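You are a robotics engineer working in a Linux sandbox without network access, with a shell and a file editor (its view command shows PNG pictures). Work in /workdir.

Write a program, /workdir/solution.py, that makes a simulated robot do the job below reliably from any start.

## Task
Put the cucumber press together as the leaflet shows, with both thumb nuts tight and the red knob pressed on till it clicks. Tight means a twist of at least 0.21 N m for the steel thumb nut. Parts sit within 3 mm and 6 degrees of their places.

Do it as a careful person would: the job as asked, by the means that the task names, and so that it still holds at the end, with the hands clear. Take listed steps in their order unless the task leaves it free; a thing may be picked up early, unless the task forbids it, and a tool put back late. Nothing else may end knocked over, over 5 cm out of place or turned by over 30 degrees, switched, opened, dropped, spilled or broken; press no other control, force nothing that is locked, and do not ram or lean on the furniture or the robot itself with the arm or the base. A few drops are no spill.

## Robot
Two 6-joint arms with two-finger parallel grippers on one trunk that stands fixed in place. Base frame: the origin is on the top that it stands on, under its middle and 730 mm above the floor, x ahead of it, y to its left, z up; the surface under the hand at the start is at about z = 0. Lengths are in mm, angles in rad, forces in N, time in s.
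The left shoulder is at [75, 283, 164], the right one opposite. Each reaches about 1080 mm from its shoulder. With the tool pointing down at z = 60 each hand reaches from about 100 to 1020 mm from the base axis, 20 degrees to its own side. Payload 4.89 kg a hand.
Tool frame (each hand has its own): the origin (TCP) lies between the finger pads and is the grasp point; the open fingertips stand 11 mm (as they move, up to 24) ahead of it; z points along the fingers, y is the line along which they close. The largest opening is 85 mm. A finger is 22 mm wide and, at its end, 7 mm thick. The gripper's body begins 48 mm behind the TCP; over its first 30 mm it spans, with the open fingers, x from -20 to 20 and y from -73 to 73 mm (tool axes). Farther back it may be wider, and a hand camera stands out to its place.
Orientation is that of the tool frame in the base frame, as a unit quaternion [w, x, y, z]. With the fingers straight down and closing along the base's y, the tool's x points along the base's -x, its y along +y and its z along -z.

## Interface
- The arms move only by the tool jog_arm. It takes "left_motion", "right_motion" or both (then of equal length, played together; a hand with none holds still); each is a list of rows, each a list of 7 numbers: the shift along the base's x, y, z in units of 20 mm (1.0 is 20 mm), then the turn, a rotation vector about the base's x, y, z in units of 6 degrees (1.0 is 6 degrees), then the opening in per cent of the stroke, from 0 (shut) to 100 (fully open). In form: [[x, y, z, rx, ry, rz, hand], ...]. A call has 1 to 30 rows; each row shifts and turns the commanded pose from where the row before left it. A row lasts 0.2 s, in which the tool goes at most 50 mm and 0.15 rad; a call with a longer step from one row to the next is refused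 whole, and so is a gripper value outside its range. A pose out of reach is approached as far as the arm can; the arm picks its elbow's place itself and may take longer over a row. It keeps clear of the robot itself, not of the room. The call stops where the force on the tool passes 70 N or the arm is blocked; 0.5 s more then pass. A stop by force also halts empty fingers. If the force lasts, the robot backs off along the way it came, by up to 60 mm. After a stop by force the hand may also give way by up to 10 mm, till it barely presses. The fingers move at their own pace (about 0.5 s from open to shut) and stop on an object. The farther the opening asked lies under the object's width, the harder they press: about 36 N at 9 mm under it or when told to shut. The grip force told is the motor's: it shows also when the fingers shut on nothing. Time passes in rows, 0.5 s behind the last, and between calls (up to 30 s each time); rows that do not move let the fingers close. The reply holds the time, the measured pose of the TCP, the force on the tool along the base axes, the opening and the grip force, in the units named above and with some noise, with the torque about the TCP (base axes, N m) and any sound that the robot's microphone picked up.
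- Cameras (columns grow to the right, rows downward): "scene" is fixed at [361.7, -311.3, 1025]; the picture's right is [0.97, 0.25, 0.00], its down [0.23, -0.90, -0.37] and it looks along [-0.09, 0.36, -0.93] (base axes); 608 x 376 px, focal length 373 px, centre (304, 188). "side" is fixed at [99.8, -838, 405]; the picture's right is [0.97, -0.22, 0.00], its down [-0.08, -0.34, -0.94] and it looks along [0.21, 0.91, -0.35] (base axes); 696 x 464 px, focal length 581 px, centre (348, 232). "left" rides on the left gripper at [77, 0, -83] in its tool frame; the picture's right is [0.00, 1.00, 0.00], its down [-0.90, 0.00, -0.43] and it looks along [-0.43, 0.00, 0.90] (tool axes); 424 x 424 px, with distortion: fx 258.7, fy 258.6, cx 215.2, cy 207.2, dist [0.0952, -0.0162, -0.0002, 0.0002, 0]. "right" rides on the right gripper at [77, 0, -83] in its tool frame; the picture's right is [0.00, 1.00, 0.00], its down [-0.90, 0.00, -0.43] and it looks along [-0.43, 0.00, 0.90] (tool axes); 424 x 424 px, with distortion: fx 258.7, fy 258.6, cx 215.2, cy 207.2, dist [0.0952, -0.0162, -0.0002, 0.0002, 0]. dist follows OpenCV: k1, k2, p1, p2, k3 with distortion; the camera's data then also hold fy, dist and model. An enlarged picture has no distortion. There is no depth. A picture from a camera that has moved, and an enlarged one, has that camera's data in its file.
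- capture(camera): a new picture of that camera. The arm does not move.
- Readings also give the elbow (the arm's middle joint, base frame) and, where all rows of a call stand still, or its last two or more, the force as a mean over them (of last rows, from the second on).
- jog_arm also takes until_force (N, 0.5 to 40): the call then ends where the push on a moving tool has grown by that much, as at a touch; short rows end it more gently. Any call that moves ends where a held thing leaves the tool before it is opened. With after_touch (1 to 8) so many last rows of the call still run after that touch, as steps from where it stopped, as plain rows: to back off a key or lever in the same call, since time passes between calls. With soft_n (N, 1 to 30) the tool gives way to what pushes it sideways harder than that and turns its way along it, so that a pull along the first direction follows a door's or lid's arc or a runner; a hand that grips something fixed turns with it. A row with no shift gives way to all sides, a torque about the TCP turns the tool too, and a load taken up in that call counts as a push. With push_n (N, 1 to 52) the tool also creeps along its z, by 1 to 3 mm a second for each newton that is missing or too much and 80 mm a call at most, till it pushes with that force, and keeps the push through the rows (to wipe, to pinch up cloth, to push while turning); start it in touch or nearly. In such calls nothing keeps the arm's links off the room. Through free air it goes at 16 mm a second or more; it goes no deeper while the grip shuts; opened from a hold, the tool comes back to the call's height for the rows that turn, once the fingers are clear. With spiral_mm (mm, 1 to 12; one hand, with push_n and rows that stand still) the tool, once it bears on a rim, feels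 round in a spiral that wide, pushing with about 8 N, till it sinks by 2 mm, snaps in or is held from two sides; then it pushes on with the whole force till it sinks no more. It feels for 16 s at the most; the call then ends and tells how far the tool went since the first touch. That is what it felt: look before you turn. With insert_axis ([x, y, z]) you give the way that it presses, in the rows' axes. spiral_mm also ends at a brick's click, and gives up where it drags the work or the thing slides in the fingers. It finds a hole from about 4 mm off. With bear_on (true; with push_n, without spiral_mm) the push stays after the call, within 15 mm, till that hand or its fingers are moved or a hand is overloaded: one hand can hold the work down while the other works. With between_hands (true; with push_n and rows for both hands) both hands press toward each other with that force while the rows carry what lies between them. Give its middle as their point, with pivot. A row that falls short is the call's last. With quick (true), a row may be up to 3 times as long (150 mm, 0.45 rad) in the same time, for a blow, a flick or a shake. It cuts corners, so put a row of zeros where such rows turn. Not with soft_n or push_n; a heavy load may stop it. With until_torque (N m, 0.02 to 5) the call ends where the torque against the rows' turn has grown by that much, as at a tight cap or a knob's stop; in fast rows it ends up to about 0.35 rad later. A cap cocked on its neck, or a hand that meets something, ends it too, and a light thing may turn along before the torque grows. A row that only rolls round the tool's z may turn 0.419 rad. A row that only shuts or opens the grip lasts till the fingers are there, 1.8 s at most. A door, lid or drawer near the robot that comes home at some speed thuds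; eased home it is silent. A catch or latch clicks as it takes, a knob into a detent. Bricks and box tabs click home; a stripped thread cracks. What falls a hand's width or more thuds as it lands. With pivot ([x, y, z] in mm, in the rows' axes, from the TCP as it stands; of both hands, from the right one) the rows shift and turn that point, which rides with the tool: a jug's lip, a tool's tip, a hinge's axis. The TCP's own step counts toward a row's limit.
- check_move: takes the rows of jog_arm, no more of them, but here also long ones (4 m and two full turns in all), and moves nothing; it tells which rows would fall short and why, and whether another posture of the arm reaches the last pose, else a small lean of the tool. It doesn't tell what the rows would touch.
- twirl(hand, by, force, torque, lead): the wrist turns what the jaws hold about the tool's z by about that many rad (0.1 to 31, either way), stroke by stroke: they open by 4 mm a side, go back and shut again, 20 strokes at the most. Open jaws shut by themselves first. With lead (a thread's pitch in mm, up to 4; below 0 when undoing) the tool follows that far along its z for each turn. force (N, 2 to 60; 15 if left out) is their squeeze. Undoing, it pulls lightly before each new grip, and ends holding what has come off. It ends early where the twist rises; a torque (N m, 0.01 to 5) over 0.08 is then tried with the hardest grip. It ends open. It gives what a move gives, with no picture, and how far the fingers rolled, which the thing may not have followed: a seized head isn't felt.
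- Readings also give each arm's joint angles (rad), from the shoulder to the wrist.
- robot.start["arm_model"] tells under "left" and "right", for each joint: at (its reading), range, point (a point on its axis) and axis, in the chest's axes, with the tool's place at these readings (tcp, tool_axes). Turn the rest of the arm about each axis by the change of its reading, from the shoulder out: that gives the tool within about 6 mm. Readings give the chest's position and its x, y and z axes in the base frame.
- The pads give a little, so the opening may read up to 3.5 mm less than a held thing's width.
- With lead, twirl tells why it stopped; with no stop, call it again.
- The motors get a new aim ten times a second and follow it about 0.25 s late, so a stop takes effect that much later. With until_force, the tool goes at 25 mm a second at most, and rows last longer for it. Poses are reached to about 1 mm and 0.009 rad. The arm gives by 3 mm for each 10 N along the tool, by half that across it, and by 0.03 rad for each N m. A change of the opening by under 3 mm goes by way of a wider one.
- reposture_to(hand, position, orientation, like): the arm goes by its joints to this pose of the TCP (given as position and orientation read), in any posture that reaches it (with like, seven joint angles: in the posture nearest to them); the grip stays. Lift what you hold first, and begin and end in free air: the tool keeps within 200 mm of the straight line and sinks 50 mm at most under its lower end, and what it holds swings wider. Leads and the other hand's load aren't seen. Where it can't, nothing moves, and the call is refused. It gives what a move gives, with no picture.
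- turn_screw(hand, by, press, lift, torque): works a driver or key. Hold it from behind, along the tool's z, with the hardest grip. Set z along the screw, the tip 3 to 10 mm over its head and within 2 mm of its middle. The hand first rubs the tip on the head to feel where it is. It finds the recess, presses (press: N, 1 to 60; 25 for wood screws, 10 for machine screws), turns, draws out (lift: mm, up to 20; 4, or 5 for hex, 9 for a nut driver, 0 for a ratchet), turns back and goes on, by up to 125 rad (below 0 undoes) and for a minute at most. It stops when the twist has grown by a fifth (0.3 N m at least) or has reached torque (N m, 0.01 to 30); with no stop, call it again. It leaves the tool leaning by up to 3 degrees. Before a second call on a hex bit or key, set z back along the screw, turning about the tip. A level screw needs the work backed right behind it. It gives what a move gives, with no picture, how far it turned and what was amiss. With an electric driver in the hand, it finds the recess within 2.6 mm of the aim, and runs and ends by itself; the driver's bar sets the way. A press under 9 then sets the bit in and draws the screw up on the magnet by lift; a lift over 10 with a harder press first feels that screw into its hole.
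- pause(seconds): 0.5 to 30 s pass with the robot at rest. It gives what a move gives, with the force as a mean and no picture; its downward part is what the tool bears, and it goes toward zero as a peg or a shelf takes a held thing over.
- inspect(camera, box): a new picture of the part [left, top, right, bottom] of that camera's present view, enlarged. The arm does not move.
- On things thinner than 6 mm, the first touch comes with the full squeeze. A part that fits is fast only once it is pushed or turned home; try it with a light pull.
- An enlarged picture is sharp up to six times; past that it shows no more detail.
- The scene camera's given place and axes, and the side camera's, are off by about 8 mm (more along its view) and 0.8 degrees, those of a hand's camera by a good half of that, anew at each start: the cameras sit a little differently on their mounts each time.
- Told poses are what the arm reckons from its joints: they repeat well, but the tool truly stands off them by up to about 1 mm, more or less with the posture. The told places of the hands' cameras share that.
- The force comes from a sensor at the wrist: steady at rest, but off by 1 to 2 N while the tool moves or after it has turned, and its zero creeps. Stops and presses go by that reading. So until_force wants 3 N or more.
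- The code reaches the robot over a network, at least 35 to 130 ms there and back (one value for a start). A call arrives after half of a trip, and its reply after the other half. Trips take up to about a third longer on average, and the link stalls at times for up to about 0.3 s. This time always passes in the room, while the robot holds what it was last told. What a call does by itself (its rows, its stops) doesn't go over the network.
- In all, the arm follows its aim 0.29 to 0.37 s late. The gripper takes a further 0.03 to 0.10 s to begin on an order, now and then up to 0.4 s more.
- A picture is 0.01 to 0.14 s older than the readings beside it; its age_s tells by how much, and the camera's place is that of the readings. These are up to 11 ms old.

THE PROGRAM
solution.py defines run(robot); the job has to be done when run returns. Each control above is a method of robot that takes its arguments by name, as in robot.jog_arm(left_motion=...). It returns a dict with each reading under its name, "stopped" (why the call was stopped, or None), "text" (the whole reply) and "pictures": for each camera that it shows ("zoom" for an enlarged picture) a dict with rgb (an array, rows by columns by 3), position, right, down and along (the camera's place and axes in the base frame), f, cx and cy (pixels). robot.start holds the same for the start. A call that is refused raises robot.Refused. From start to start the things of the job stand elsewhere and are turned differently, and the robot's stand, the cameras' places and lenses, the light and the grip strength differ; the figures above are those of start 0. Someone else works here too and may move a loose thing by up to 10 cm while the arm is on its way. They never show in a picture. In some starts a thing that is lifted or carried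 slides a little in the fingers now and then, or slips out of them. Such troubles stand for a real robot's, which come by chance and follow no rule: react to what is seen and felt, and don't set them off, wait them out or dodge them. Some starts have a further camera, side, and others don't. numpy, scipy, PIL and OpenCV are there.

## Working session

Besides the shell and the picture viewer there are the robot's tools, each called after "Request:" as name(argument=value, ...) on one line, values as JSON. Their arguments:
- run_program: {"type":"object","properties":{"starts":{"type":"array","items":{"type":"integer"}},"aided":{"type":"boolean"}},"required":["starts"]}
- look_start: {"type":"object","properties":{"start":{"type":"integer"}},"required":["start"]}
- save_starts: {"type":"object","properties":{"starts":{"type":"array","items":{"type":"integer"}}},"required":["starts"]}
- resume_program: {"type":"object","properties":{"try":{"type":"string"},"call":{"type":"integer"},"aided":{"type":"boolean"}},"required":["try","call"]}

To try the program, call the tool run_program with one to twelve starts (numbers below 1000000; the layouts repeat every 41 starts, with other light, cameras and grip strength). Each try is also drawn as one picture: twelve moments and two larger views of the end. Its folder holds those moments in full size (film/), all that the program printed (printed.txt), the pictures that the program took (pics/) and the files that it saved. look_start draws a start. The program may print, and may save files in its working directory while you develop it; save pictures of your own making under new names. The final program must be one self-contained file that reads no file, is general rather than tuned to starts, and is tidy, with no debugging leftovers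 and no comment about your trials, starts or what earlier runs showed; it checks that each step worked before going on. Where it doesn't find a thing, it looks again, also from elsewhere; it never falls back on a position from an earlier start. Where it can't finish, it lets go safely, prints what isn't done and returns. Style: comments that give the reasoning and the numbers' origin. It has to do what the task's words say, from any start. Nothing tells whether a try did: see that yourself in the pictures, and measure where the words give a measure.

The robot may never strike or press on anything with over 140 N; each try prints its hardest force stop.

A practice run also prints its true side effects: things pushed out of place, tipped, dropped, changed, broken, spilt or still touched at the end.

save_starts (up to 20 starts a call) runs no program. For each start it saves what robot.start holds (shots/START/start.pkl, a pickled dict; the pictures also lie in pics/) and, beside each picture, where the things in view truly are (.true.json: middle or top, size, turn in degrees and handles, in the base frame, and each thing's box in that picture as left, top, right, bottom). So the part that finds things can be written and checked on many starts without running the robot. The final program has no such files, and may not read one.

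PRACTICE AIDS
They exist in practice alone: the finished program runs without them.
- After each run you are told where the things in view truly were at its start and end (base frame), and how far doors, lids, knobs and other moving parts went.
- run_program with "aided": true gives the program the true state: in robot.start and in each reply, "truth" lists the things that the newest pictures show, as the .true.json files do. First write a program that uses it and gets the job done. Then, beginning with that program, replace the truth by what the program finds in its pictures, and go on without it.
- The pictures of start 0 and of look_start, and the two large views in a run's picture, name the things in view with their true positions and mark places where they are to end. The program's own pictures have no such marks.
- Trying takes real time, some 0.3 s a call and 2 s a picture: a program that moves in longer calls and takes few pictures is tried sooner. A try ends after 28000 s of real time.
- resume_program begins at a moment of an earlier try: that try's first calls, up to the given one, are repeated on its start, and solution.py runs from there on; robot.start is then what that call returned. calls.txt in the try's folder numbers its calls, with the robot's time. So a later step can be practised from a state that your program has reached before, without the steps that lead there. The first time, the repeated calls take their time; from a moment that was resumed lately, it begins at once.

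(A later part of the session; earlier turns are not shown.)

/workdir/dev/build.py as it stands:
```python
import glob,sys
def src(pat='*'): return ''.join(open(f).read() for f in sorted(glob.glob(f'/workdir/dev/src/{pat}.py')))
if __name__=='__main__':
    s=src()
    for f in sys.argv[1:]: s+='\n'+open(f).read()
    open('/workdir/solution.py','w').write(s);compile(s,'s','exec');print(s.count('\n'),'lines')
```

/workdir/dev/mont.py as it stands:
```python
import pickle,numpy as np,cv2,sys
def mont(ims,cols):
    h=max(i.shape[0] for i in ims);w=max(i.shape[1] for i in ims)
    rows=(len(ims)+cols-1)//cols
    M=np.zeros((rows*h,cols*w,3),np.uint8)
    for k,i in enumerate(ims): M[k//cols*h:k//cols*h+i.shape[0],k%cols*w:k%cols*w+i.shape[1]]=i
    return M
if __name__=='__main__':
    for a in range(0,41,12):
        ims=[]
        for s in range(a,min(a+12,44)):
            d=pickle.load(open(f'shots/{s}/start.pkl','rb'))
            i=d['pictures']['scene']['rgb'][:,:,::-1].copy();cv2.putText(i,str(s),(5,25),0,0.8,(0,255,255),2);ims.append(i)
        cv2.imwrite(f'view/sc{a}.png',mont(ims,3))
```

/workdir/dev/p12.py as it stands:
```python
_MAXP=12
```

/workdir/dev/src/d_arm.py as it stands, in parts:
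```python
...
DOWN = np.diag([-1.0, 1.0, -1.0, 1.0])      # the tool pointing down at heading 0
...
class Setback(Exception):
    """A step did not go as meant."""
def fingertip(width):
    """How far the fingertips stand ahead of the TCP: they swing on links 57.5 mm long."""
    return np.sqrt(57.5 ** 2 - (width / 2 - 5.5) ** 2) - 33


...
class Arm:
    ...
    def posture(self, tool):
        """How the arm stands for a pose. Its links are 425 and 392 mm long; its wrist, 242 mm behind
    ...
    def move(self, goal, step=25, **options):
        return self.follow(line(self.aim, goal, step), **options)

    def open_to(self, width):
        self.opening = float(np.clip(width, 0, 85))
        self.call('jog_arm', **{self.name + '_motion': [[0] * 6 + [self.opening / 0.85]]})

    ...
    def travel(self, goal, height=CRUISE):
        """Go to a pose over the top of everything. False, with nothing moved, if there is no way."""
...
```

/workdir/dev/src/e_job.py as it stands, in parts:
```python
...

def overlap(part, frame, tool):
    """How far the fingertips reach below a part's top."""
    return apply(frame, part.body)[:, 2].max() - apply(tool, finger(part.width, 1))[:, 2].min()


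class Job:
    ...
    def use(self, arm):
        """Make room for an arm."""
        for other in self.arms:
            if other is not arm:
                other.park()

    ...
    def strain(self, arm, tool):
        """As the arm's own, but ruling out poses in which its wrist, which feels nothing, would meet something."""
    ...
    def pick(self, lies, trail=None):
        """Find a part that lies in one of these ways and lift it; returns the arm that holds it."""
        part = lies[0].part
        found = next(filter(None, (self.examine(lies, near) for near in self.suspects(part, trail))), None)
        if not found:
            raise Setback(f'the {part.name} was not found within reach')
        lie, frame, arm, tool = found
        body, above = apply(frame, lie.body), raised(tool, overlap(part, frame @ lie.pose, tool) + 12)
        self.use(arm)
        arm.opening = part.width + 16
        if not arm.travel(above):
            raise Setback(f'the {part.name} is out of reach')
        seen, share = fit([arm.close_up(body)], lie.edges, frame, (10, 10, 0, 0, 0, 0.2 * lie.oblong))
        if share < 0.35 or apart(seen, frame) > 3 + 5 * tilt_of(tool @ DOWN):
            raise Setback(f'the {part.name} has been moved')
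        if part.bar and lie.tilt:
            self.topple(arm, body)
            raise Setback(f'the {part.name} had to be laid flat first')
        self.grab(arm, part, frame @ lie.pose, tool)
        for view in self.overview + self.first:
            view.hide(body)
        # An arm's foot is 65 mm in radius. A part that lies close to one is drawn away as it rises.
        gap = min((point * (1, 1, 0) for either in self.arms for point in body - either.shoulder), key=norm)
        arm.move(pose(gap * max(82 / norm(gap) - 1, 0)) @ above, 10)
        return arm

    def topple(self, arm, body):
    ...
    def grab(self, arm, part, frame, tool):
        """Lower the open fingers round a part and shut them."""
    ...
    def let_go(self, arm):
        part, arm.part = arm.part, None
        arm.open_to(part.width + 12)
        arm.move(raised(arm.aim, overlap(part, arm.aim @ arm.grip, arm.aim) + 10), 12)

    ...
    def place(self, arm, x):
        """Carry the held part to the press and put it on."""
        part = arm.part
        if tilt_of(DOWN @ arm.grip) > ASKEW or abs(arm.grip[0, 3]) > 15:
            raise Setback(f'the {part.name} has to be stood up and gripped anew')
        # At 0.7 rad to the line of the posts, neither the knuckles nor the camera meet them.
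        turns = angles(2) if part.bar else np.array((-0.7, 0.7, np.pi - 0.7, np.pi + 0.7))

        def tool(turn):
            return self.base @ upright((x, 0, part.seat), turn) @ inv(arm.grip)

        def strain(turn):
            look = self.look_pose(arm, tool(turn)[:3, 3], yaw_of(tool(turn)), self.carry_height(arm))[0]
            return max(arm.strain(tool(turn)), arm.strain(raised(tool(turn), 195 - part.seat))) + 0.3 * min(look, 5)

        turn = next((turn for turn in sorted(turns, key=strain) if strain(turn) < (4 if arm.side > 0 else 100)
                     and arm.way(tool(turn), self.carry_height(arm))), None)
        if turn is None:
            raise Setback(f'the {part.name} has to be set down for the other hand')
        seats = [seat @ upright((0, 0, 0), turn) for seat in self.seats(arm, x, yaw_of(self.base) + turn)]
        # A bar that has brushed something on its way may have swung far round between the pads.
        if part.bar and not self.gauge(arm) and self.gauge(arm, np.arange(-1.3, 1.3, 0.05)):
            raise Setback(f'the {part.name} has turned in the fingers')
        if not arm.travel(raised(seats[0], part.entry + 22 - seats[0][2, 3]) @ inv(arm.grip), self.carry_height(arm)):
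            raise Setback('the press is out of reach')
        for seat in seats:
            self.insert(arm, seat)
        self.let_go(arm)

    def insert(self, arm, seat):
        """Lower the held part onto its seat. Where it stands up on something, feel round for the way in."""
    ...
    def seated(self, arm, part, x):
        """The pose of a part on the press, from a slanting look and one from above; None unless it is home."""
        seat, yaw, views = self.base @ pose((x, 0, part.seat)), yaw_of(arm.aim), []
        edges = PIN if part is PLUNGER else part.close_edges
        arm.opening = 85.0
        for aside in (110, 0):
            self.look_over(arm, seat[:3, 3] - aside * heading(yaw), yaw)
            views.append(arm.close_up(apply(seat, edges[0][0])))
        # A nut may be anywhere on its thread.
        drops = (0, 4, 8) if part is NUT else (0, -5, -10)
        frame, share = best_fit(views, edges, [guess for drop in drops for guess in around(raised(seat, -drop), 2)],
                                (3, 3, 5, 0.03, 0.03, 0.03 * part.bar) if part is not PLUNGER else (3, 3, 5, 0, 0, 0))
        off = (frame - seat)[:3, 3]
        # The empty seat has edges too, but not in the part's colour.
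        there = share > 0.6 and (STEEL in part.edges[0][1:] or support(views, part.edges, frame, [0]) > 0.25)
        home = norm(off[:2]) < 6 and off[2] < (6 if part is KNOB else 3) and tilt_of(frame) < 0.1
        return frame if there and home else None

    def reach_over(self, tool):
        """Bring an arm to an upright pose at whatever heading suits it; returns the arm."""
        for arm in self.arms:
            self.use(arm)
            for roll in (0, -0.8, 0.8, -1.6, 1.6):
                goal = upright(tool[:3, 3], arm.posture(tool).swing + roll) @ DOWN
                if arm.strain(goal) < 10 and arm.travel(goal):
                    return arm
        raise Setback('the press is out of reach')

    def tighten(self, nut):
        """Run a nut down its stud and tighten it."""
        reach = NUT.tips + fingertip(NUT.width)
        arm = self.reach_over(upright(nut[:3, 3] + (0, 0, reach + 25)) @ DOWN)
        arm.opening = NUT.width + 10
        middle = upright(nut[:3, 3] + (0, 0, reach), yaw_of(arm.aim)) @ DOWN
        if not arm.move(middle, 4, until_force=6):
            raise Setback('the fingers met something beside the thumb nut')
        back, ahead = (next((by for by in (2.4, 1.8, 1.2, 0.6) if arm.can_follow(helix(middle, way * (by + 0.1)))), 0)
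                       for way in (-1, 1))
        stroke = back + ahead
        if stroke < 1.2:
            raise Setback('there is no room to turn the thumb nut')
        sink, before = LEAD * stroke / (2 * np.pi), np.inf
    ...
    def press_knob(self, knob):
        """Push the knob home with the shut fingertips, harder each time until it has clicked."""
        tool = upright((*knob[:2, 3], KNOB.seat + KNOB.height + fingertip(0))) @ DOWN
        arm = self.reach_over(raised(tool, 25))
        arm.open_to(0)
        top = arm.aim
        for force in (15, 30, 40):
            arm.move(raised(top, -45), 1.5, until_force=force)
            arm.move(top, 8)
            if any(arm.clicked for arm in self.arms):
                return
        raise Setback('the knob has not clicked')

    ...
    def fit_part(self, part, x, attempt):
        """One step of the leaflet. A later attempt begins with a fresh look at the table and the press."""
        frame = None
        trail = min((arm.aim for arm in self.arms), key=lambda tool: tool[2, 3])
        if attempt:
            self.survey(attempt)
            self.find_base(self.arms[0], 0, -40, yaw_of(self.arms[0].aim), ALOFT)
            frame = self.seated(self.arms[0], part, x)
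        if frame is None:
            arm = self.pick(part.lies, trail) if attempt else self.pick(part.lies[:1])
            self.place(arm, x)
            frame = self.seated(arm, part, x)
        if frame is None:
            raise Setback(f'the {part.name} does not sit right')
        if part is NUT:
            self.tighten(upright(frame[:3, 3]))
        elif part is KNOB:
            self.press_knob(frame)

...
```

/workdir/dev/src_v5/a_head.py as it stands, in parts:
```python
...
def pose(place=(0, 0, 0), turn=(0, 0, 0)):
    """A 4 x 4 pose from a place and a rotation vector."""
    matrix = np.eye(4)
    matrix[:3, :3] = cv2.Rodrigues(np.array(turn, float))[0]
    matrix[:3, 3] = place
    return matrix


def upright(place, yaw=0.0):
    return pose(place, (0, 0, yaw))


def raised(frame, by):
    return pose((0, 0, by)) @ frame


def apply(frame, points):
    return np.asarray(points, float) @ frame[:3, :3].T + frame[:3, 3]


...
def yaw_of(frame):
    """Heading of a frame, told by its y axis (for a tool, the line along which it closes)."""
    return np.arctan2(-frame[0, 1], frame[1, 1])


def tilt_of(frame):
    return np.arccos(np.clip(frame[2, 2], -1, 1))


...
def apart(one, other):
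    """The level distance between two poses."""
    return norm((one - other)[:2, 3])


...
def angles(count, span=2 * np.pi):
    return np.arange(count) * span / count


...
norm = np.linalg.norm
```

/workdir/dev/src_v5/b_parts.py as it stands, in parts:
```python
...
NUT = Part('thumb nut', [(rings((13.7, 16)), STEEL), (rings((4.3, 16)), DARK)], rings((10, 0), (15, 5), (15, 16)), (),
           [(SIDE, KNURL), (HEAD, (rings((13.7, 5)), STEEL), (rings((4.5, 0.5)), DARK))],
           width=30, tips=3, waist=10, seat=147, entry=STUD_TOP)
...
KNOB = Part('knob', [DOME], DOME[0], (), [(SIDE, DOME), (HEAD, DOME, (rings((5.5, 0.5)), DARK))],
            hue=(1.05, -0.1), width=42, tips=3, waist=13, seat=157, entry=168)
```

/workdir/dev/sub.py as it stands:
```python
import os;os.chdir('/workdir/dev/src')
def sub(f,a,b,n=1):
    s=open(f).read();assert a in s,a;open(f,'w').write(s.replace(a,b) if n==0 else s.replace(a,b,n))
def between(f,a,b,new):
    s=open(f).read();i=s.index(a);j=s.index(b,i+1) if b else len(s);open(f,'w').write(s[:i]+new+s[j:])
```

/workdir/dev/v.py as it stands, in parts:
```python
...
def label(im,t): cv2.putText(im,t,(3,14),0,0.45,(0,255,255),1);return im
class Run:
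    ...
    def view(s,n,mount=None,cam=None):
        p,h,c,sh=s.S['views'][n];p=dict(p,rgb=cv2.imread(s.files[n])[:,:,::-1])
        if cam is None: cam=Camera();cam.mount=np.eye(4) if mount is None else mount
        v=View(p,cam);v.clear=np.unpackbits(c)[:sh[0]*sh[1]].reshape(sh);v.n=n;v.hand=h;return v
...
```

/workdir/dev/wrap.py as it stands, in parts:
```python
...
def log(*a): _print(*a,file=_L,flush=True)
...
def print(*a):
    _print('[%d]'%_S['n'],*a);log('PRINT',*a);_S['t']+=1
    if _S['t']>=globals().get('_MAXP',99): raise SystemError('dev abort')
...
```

View /tmp/m.png

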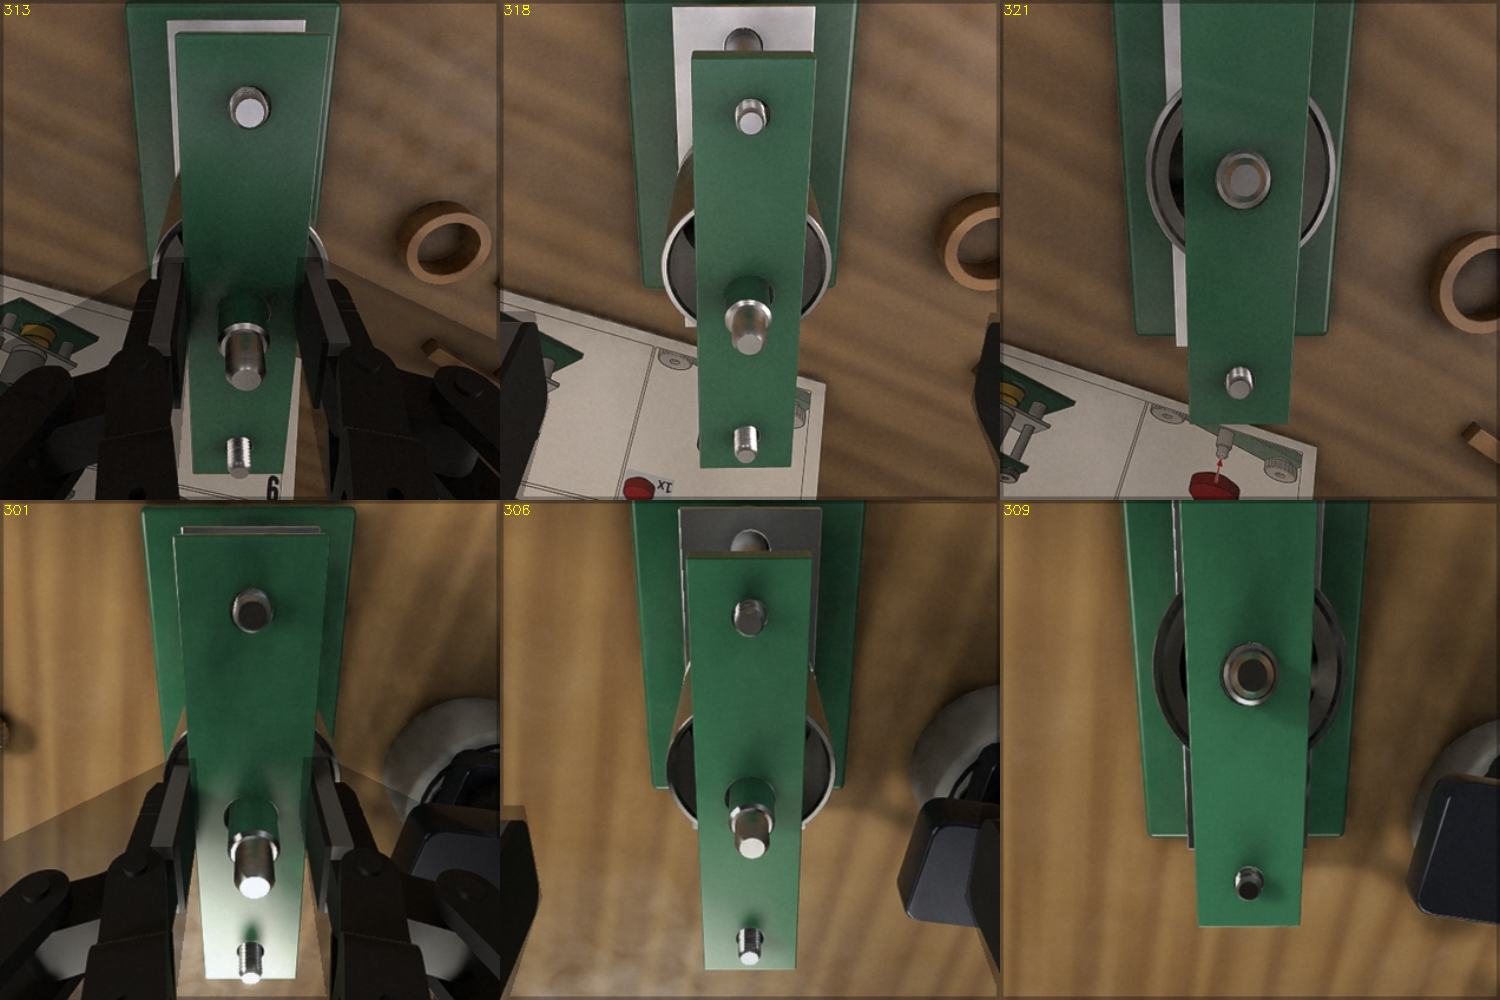

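```bash
cd /workdir; python3 - <<'E'
import glob,re,collections,numpy as np
Z=collections.defaultdict(list);Y=collections.defaultdict(list)
for f in sorted(glob.glob('runs/02[0-9]_*/log.txt')+glob.glob('runs/03*_*/log.txt')):
    for l in open(f):
        m=re.match(r'\s+FIT seated (\w+) \[(.*?)\] q([\d.]+) \[(.*?)\] d \[(.*?)\] \[(.*?)\] ?(?:ERR \[(.*?)\] (.*))?',l)
        if m:
            d=list(map(float,m[5].split()));e=list(map(float,m[7].split())) if m[7] else [99]
            (Z if np.linalg.norm(e)>8 else Y)[m[1]].append((float(m[3]),d,f[5:8]+':'+f[14:-8],m[2],m[8]))
for k,v in Z.items():
    v.sort();print('absent',k,len(v),v[-3:])
for k,v in Y.items():
    v.sort();print('present',k,len(v),v[:3])
E
dev/L 032_start63 276 300 170 | grep -v "check\|find_base\|survey"
```

```text
absent SHELF 54 [(0.36, [0.0, -0.4, -0.5], '025:31', '582, 585', 'tilt 173/0.3'), (0.36, [0.3, -0.3, -0.8], '020:1', '154, 157', 'tilt 0/0.4'), (0.39, [0.1, 0.2, -0.6], '028:46', '208, 211', 'tilt 0/0.1')]
absent YOKE 35 [(0.52, [1.0, -0.0, 4.2], '027:34', '918, 921', 'tilt 0/0.8'), (0.53, [-0.5, 0.4, 10.5], '032:63', '319, 322', 'tilt 0/0.9'), (0.55, [-1.1, -1.5, -0.5], '028:46', '743, 746', 'tilt 8/0.6')]
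absent CUP 20 [(0.57, [-0.1, -0.7, 18.2], '027:31', '124, 127', 'tilt 180/0.1'), (0.58, [-0.8, -0.3, 18.0], '027:24', '133, 136', 'tilt 0/0.1'), (0.66, [-0.2, -0.2, -3.5], '020:2', '90, 93', 'tilt 0/0.1')]
absent PIN 34 [(0.4, [0.5, -0.2, 1.7], '022:25', '261, 264', 'tilt 0/0.0'), (0.41, [0.1, 0.2, 2.0], '020:2', '243, 246', 'tilt 0/0.0'), (0.41, [0.5, -1.6, 1.9], '022:20', '344, 347', 'tilt 0/0.0')]
absent BARREL 23 [(0.21, [-0.2, 2.9, 4.5], '027:36', '581, 584', 'tilt 90/0.2'), (0.21, [-0.0, -2.8, 0.4], '030:61', '240, 243', 'tilt 0/0.2'), (0.21, [0.1, -2.8, 0.8], '030:61', '284, 287', 'tilt 0/0.2')]
absent NUT 53 [(0.5, [0.1, 0.3, -10.9], '029:50', '584, 587', 'tilt 0/0.2'), (0.51, [0.1, 0.1, -11.7], '030:65', '636, 639', 'tilt 0/0.2'), (0.51, [0.4, -0.4, -10.9], '029:50', '628, 631', 'tilt 0/0.2')]
absent KNOB 19 [(0.38, [0.7, -0.8, -1.8], '027:36', '1678, 1681', 'tilt 180/0.1'), (0.38, [0.7, -0.7, -1.0], '027:36', '1591, 1594', 'tilt 180/0.1'), (0.39, [0.5, -0.6, -1.3], '027:36', '1764, 1767', 'tilt 180/0.1')]
absent STRAINER 43 [(0.18, [-1.4, -1.9, 5.5], '027:34', '435, 438', 'tilt 0/0.2'), (0.19, [-0.3, -2.2, 2.0], '028:46', '459, 462', 'tilt 0/0.1'), (0.2, [0.1, -2.3, 4.9], '028:46', '414, 417', 'tilt 0/0.1')]
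present CUP 88 [(0.9, [-0.9, -0.1, 0.3], '030:59', '262, 265', 'tilt 0/0.1'), (0.9, [0.3, -0.0, 0.3], '030:67', '110, 113', 'tilt 0/0.2'), (0.91, [-1.1, 0.6, -1.2], '032:72', '110, 113', 'tilt 0/0.5')]
present SHELF 83 [(0.71, [0.2, -0.7, 1.7], '027:36', '358, 361', 'tilt 0/0.1'), (0.74, [-0.1, -0.4, 0.0], '029:62', '149, 152', 'tilt 0/0.2'), (0.74, [0.1, 0.6, -0.1], '021:12', '184, 187', 'tilt 0/0.3')]
present STRAINER 79 [(0.72, [1.6, 0.4, 0.9], '030:67', '187, 190', 'tilt 0/0.4'), (0.73, [-1.1, 0.3, 0.2], '032:70', '224, 227', 'tilt 0/0.4'), (0.75, [-1.0, -0.3, -0.5], '032:72', '270, 273', 'tilt 0/0.3')]
present BARREL 77 [(0.86, [1.5, -2.0, -0.1], '027:36', '668, 671', 'tilt 180/0.0'), (0.87, [-0.3, -0.1, 0.1], '029:53', '278, 281', 'tilt 0/0.3'), (0.88, [0.5, 0.5, 0.2], '021:12', '257, 260', 'tilt 0/0.4')]
present PIN 75 [(0.77, [1.4, 0.8, 0.6], '030:67', '263, 266', 'tilt 0/0.0'), (0.78, [-2.8, -1.1, -0.3], '032:72', '344, 347', 'tilt 0/0.0'), (0.79, [-0.1, -1.5, 0.3], '022:27', '255, 258', 'tilt 0/0.0')]
present YOKE 92 [(0.75, [0.0, -0.2, -0.7], '030:57', '310, 313', 'tilt 0/0.4'), (0.76, [-0.2, 0.0, 2.8], '022:18', '426, 429', 'tilt 0/0.0'), (0.77, [-0.9, -0.5, -0.5], '030:63', '451, 454', 'tilt 0/0.1')]
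present NUT 134 [(0.55, [-4.7, 0.1, -2.7], '027:24', '1141, 1144', 'tilt 0/0.4'), (0.76, [-3.3, -0.7, -2.8], '027:34', '1315, 1318', 'tilt 0/0.8'), (0.79, [-0.9, -0.4, -8.9], '021:19', '696, 699', 'tilt 180/0.2')]
present KNOB 61 [(0.96, [1.5, -0.5, 1.6], '021:21', '621, 624', 'tilt 0/0.2'), (0.98, [0.1, -0.1, 1.2], '029:51', '650, 653', 'tilt 0/0.2'), (0.98, [1.6, 0.7, 0.3], '020:6', '539, 542', 'tilt 0/0.2')]
276 430s r move<grab<grab<pick n6 [200.6,386.5,38.6] F [0.1,0.2,0.2] M [-0.02,0.01,0.01] w 50.5 0.0 
277 432s r move<grab<grab<pick n3 [200.5,386.3,33.4] F [-0.1,0.2,-0.1] M [-0.04,0.0,0.0] w 50.5 0.0 
278 433s r open_to<grab<grab<pick n1 [200.5,386.4,32.9] F [-0.2,0.0,-0.2] M [-0.02,-0.03,0.01] w 38.4 0.1 
279 434s r open_to<grab<grab<pick n1 [200.5,386.4,33.0] F [0.1,-0.1,-0.2] M [-0.01,0.01,0.01] w 33.8 33.8 
 FIT grab YOKE [280] q0.98 [200.2 386.4 11.2] d [-0.1 -0.1 -1.4] [ 0. -0.1 -0.1] ERR [ 0.2 0.5 -0.8] tilt 0/0.3
281 435s r move<pick<persist n3 [215.1,382.5,56.5] F [-0.7,-0.4,-5.9] M [-0.12,-0.19,0.04] w 33.8 33.9 
 FIT sight STUDS [286,287] q0.86 [321.9 73.5 -0. ] d [-0. 0.1 -0. ] [0. 0. 0.2] ERR [-0.1 -0.5 0.5] tilt 0/0.0
 FIT sight PIN [288] q0.84 [321.1 73.1 74. ] d [-0.9 0.3 0. ] [ 0. 0. -0.] ERR [0.1 0.1 0. ] tilt 0/0.0
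 FIT gauge YOKE [289] q0.22 [259.1 142.9 273.2] d [-0.2 0. -0.5] [-0. 7.1 -0. ] ERR [ 0.7 -1.7 -1.8] tilt 37/7.0
 FIT gauge YOKE [290] q0.96 [259.6 142.6 274.7] d [-0.5 -0.1 2. ] [ -0.1 111.6 -0.2] ERR [-0.4 -0.2 -1.4] tilt 37/37.0
PRINT Setback: the yoke has turned in the fingers.
293 459s r travel<set_down<withdraw<persist n22 [200.2,-186.4,59.8] F [-0.4,0.4,0.7] M [-0.12,-0.2,0.02] w 33.8 34.1 
294 465s r move<set_down<withdraw<persist n26 [200.1,-186.0,25.1] F [-0.1,0.2,0.6] M [-0.03,0.0,0.01] w 33.8 33.5 25 TOUCH
295 466s r open_to<let_go<set_down<withdraw<persist n1 [200.1,-186.0,25.0] F [0.0,0.0,-0.2] M [0.0,0.01,0.01] w 46.7 0.1 
296 467s r move<let_go<set_down<withdraw n3 [200.2,-186.3,54.7] F [-0.3,-0.2,-0.6] M [0.06,0.01,-0.04] w 46.7 0.0 
298 470s r withdraw<persist n7 [199.8,-186.9,225.2] F [-0.3,0.4,-0.4] M [-0.04,0.01,0.01] w 46.7 0.0 
300 471s r withdraw<persist n3 [200.1,-186.8,294.9] F [0.0,0.0,-0.5] M [0.03,0.04,0.0] w 46.7 0.0 
```

```bash
cd /workdir; ls runs/032_start63/film; cd dev; python3 - <<'E'
from v import *
R=Run('032_start63');ns=[n for n in sorted(R.S['views']) if 262<n<281];print(ns)
ims=[label(cv2.resize(np.uint8(np.clip((np.exp(R.view(n).log)-11.5)*1.8,0,255))[:,:,::-1].copy(),(450,450)),str(n)) for n in ns[:3]]
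cv2.imwrite('/tmp/m.png',np.hstack(ims))
E
```

```text
00_0s.png
01_40s.png
02_68s.png
03_114s.png
04_170s.png
05_229s.png
06_323s.png
07_402s.png
08_570s.png
09_786s.png
10_872s.png
11_968s.png
[264, 267, 270, 271, 275, 280]
```

View /tmp/m.png

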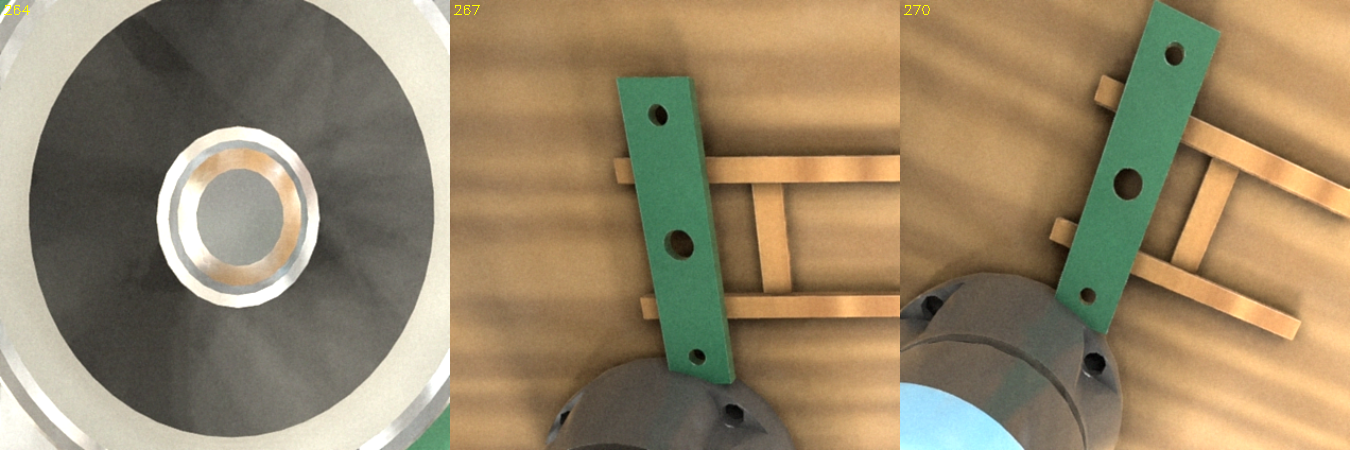

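```bash
cd /workdir && python3 - <<'E'
import sys;sys.path.insert(0,'/workdir/dev')
from sub import *
f='e_job.py'
between(f,"        # An arm's foot is 65 mm","        return arm\n",'''        # A part that lies against an arm's foot would catch on it as it rises, so it is first drawn clear.
        gap = min((point * (1, 1, 0) for either in self.arms for point in body - either.shoulder), key=norm)
        if norm(gap) < 95:
            arm.move(pose(gap * (110 / norm(gap) - 1) + (0, 0, 3)) @ arm.aim, 5)
        arm.move(raised(arm.aim, (above - tool)[2, 3]), 10)
''')
sub(f,"""        # At 0.7 rad to the line of the posts, neither the knuckles nor the camera meet them.
        turns = angles(2) if part.bar else np.array((-0.7, 0.7, np.pi - 0.7, np.pi + 0.7))
""","")
sub(f,"sorted(turns, key=strain)","sorted(turns(part), key=strain)")
sub(f,"def overlap(",'''def turns(part):
    """Headings of the hand on the press. At 0.7 rad to the line of the posts, neither knuckles nor camera meet them."""
    return angles(2) if part.bar else np.array((-0.7, 0.7, np.pi - 0.7, np.pi + 0.7))


def overlap(''')
sub(f,'''from a slanting look and one from above; None unless it is home."""''','''from a slanting look and one from above; None if it is not there."""')'''[:-2])
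sub(f,"""        off = (frame - seat)[:3, 3]
""","")
sub(f,"""        home = norm(off[:2]) < 6 and off[2] < (6 if part is KNOB else 3) and tilt_of(frame) < 0.1
        return frame if there and home else None
""","""        return frame if there and apart(frame, seat) < 6 else None
""")
between(f,"    def reach_over(","    def tighten(",'''    def reach_over(self, place, opening, yaws=None):
        """Bring an upright hand to a place, at one of these headings or at any that suits it; returns the arm."""
        for arm in self.arms:
            self.use(arm)
            arm.opening = opening
            easy = arm.posture(pose(place) @ DOWN).swing + np.array((0, -0.8, 0.8, -1.6, 1.6))
            for goal in (upright(place, yaw) @ DOWN for yaw in (easy if yaws is None else yaws)):
                if arm.strain(goal) < 10 and arm.travel(goal):
                    return arm
        raise Setback('the press is out of reach')

    def push_home(self, part, x, frame):
        """Grip a part that hangs over its seat again, with the fingertips clear of its foot, and lower it."""
        place = apply(frame, (0, 0, max(part.tips, 2))) + (0, 0, fingertip(part.width))
        arm = self.reach_over(place + (0, 0, part.height + 10), part.width + 16, yaw_of(self.base) + turns(part))
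        self.grab(arm, part, frame, upright(place, yaw_of(arm.aim)) @ DOWN)
        self.insert(arm, upright((*frame[:2, 3], part.seat), yaw_of(arm.held)))
        self.let_go(arm)

''')
sub(f,"def push_home(self, part, x, frame)","def push_home(self, part, frame)")
sub(f,"""        arm = self.reach_over(upright(nut[:3, 3] + (0, 0, reach + 25)) @ DOWN)
        arm.opening = NUT.width + 10
""","""        arm = self.reach_over(nut[:3, 3] + (0, 0, reach + 25), NUT.width + 10)
""")
sub(f,"""        tool = upright((*knob[:2, 3], KNOB.seat + KNOB.height + fingertip(0))) @ DOWN
        arm = self.reach_over(raised(tool, 25))
        arm.open_to(0)
""","""        arm = self.reach_over((*knob[:2, 3], KNOB.seat + KNOB.height + fingertip(0) + 25), 10)
        arm.open_to(0)
""")
sub(f,"""            raise Setback(f'the {part.name} does not sit right')
""","""            raise Setback(f'the {part.name} is not in its place')
        # The knob stands 2 mm high until it is pressed.
        if frame[2, 3] > part.seat + (6 if part is KNOB else 2.5) or tilt_of(frame) > 0.1:
            self.push_home(part, frame)
            raise Setback(f'the {part.name} had to be pushed home')
""")
E
grep -n "def seated" -A18 dev/src/e_job.py; python3 dev/build.py dev/wrap.py dev/p12.py; cat dev/sab.py
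```

```text
461:    def seated(self, arm, part, x):
462-        """The pose of a part on the press, from a slanting look and one from above; None if it is not there."""
463-        seat, yaw, views = self.base @ pose((x, 0, part.seat)), yaw_of(arm.aim), []
464-        edges = PIN if part is PLUNGER else part.close_edges
465-        arm.opening = 85.0
466-        for aside in (110, 0):
467-            self.look_over(arm, seat[:3, 3] - aside * heading(yaw), yaw)
468-            views.append(arm.close_up(apply(seat, edges[0][0])))
469-        # A nut may be anywhere on its thread.
470-        drops = (0, 4, 8) if part is NUT else (0, -5, -10)
471-        frame, share = best_fit(views, edges, [guess for drop in drops for guess in around(raised(seat, -drop), 2)],
472-                                (3, 3, 5, 0.03, 0.03, 0.03 * part.bar) if part is not PLUNGER else (3, 3, 5, 0, 0, 0))
473-        # The empty seat has edges too, but not in the part's colour.
474-        there = share > 0.6 and (STEEL in part.edges[0][1:] or support(views, part.edges, frame, [0]) > 0.25)
475-        return frame if there and apart(frame, seat) < 6 else None
476-
477-    def reach_over(self, place, opening, yaws=None):
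478-        """Bring an upright hand to a place, at one of these headings or at any that suits it; returns the arm."""
479-        for arm in self.arms:
1496 lines
# practice only: let each part fall once, tilted, on its way to the press
import zlib
_place=Job.place;_done=set();_MAXP=45
def place(s,arm,x):
    part=arm.part
    if (part.name,x) in _done: return _place(s,arm,x)
    _done.add((part.name,x));rng=np.random.default_rng(zlib.crc32(str((arm.robot.start['right_position'],part.name,x)).encode()))
    for _ in range(400):
        sp=np.array([rng.uniform(170,420),rng.uniform(-280,280),0]);yaw=arm.posture(upright(sp)@DOWN).swing+rng.choice([-1,1])*rng.uniform(1.8,2.5)
        if norm((sp-s.base[:3,3])[:2])<140 or occupied(s.overview,sp+rings((10,0),(30,0),(50,0))).any(): continue
        g=upright(sp+(0,0,215),yaw)@DOWN;g2=g@pose(turn=(0,-rng.uniform(1.0,1.9)*(.2 if part.bar else 1),0))
        if arm.strain(g)<5 and s.risk(g2,60)<1.5 and arm.posture(g2).leftmost<480 and s.strain(arm,g2)<100 and s.strain(arm,blend(g,g2,.6))<100 and arm.can_follow(arm.route(g,260)+line(g,g2,20)): break
    else: return _place(s,arm,x)
    arm.travel(g,s.carry_height(arm));arm.move(g2);arm.part=None;arm.open_to(85);arm.move(g)
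    raise Setback('DROP '+part.name)
Job.place=place
_p0=_print
def _print(*a,**k):
    if not k and len(a)>1:
        t=' '.join(map(str,a))
        for u,v in(('Setback: ',''),('the ',''),('has to be stood up and gripped anew','UP'),('was not found within reach','LOST'),('thumb ',''),('juice ',''),(' out of hand','')): t=t.replace(u,v)
        return _p0(t,end=' ')
    _p0(*a,**k)
```

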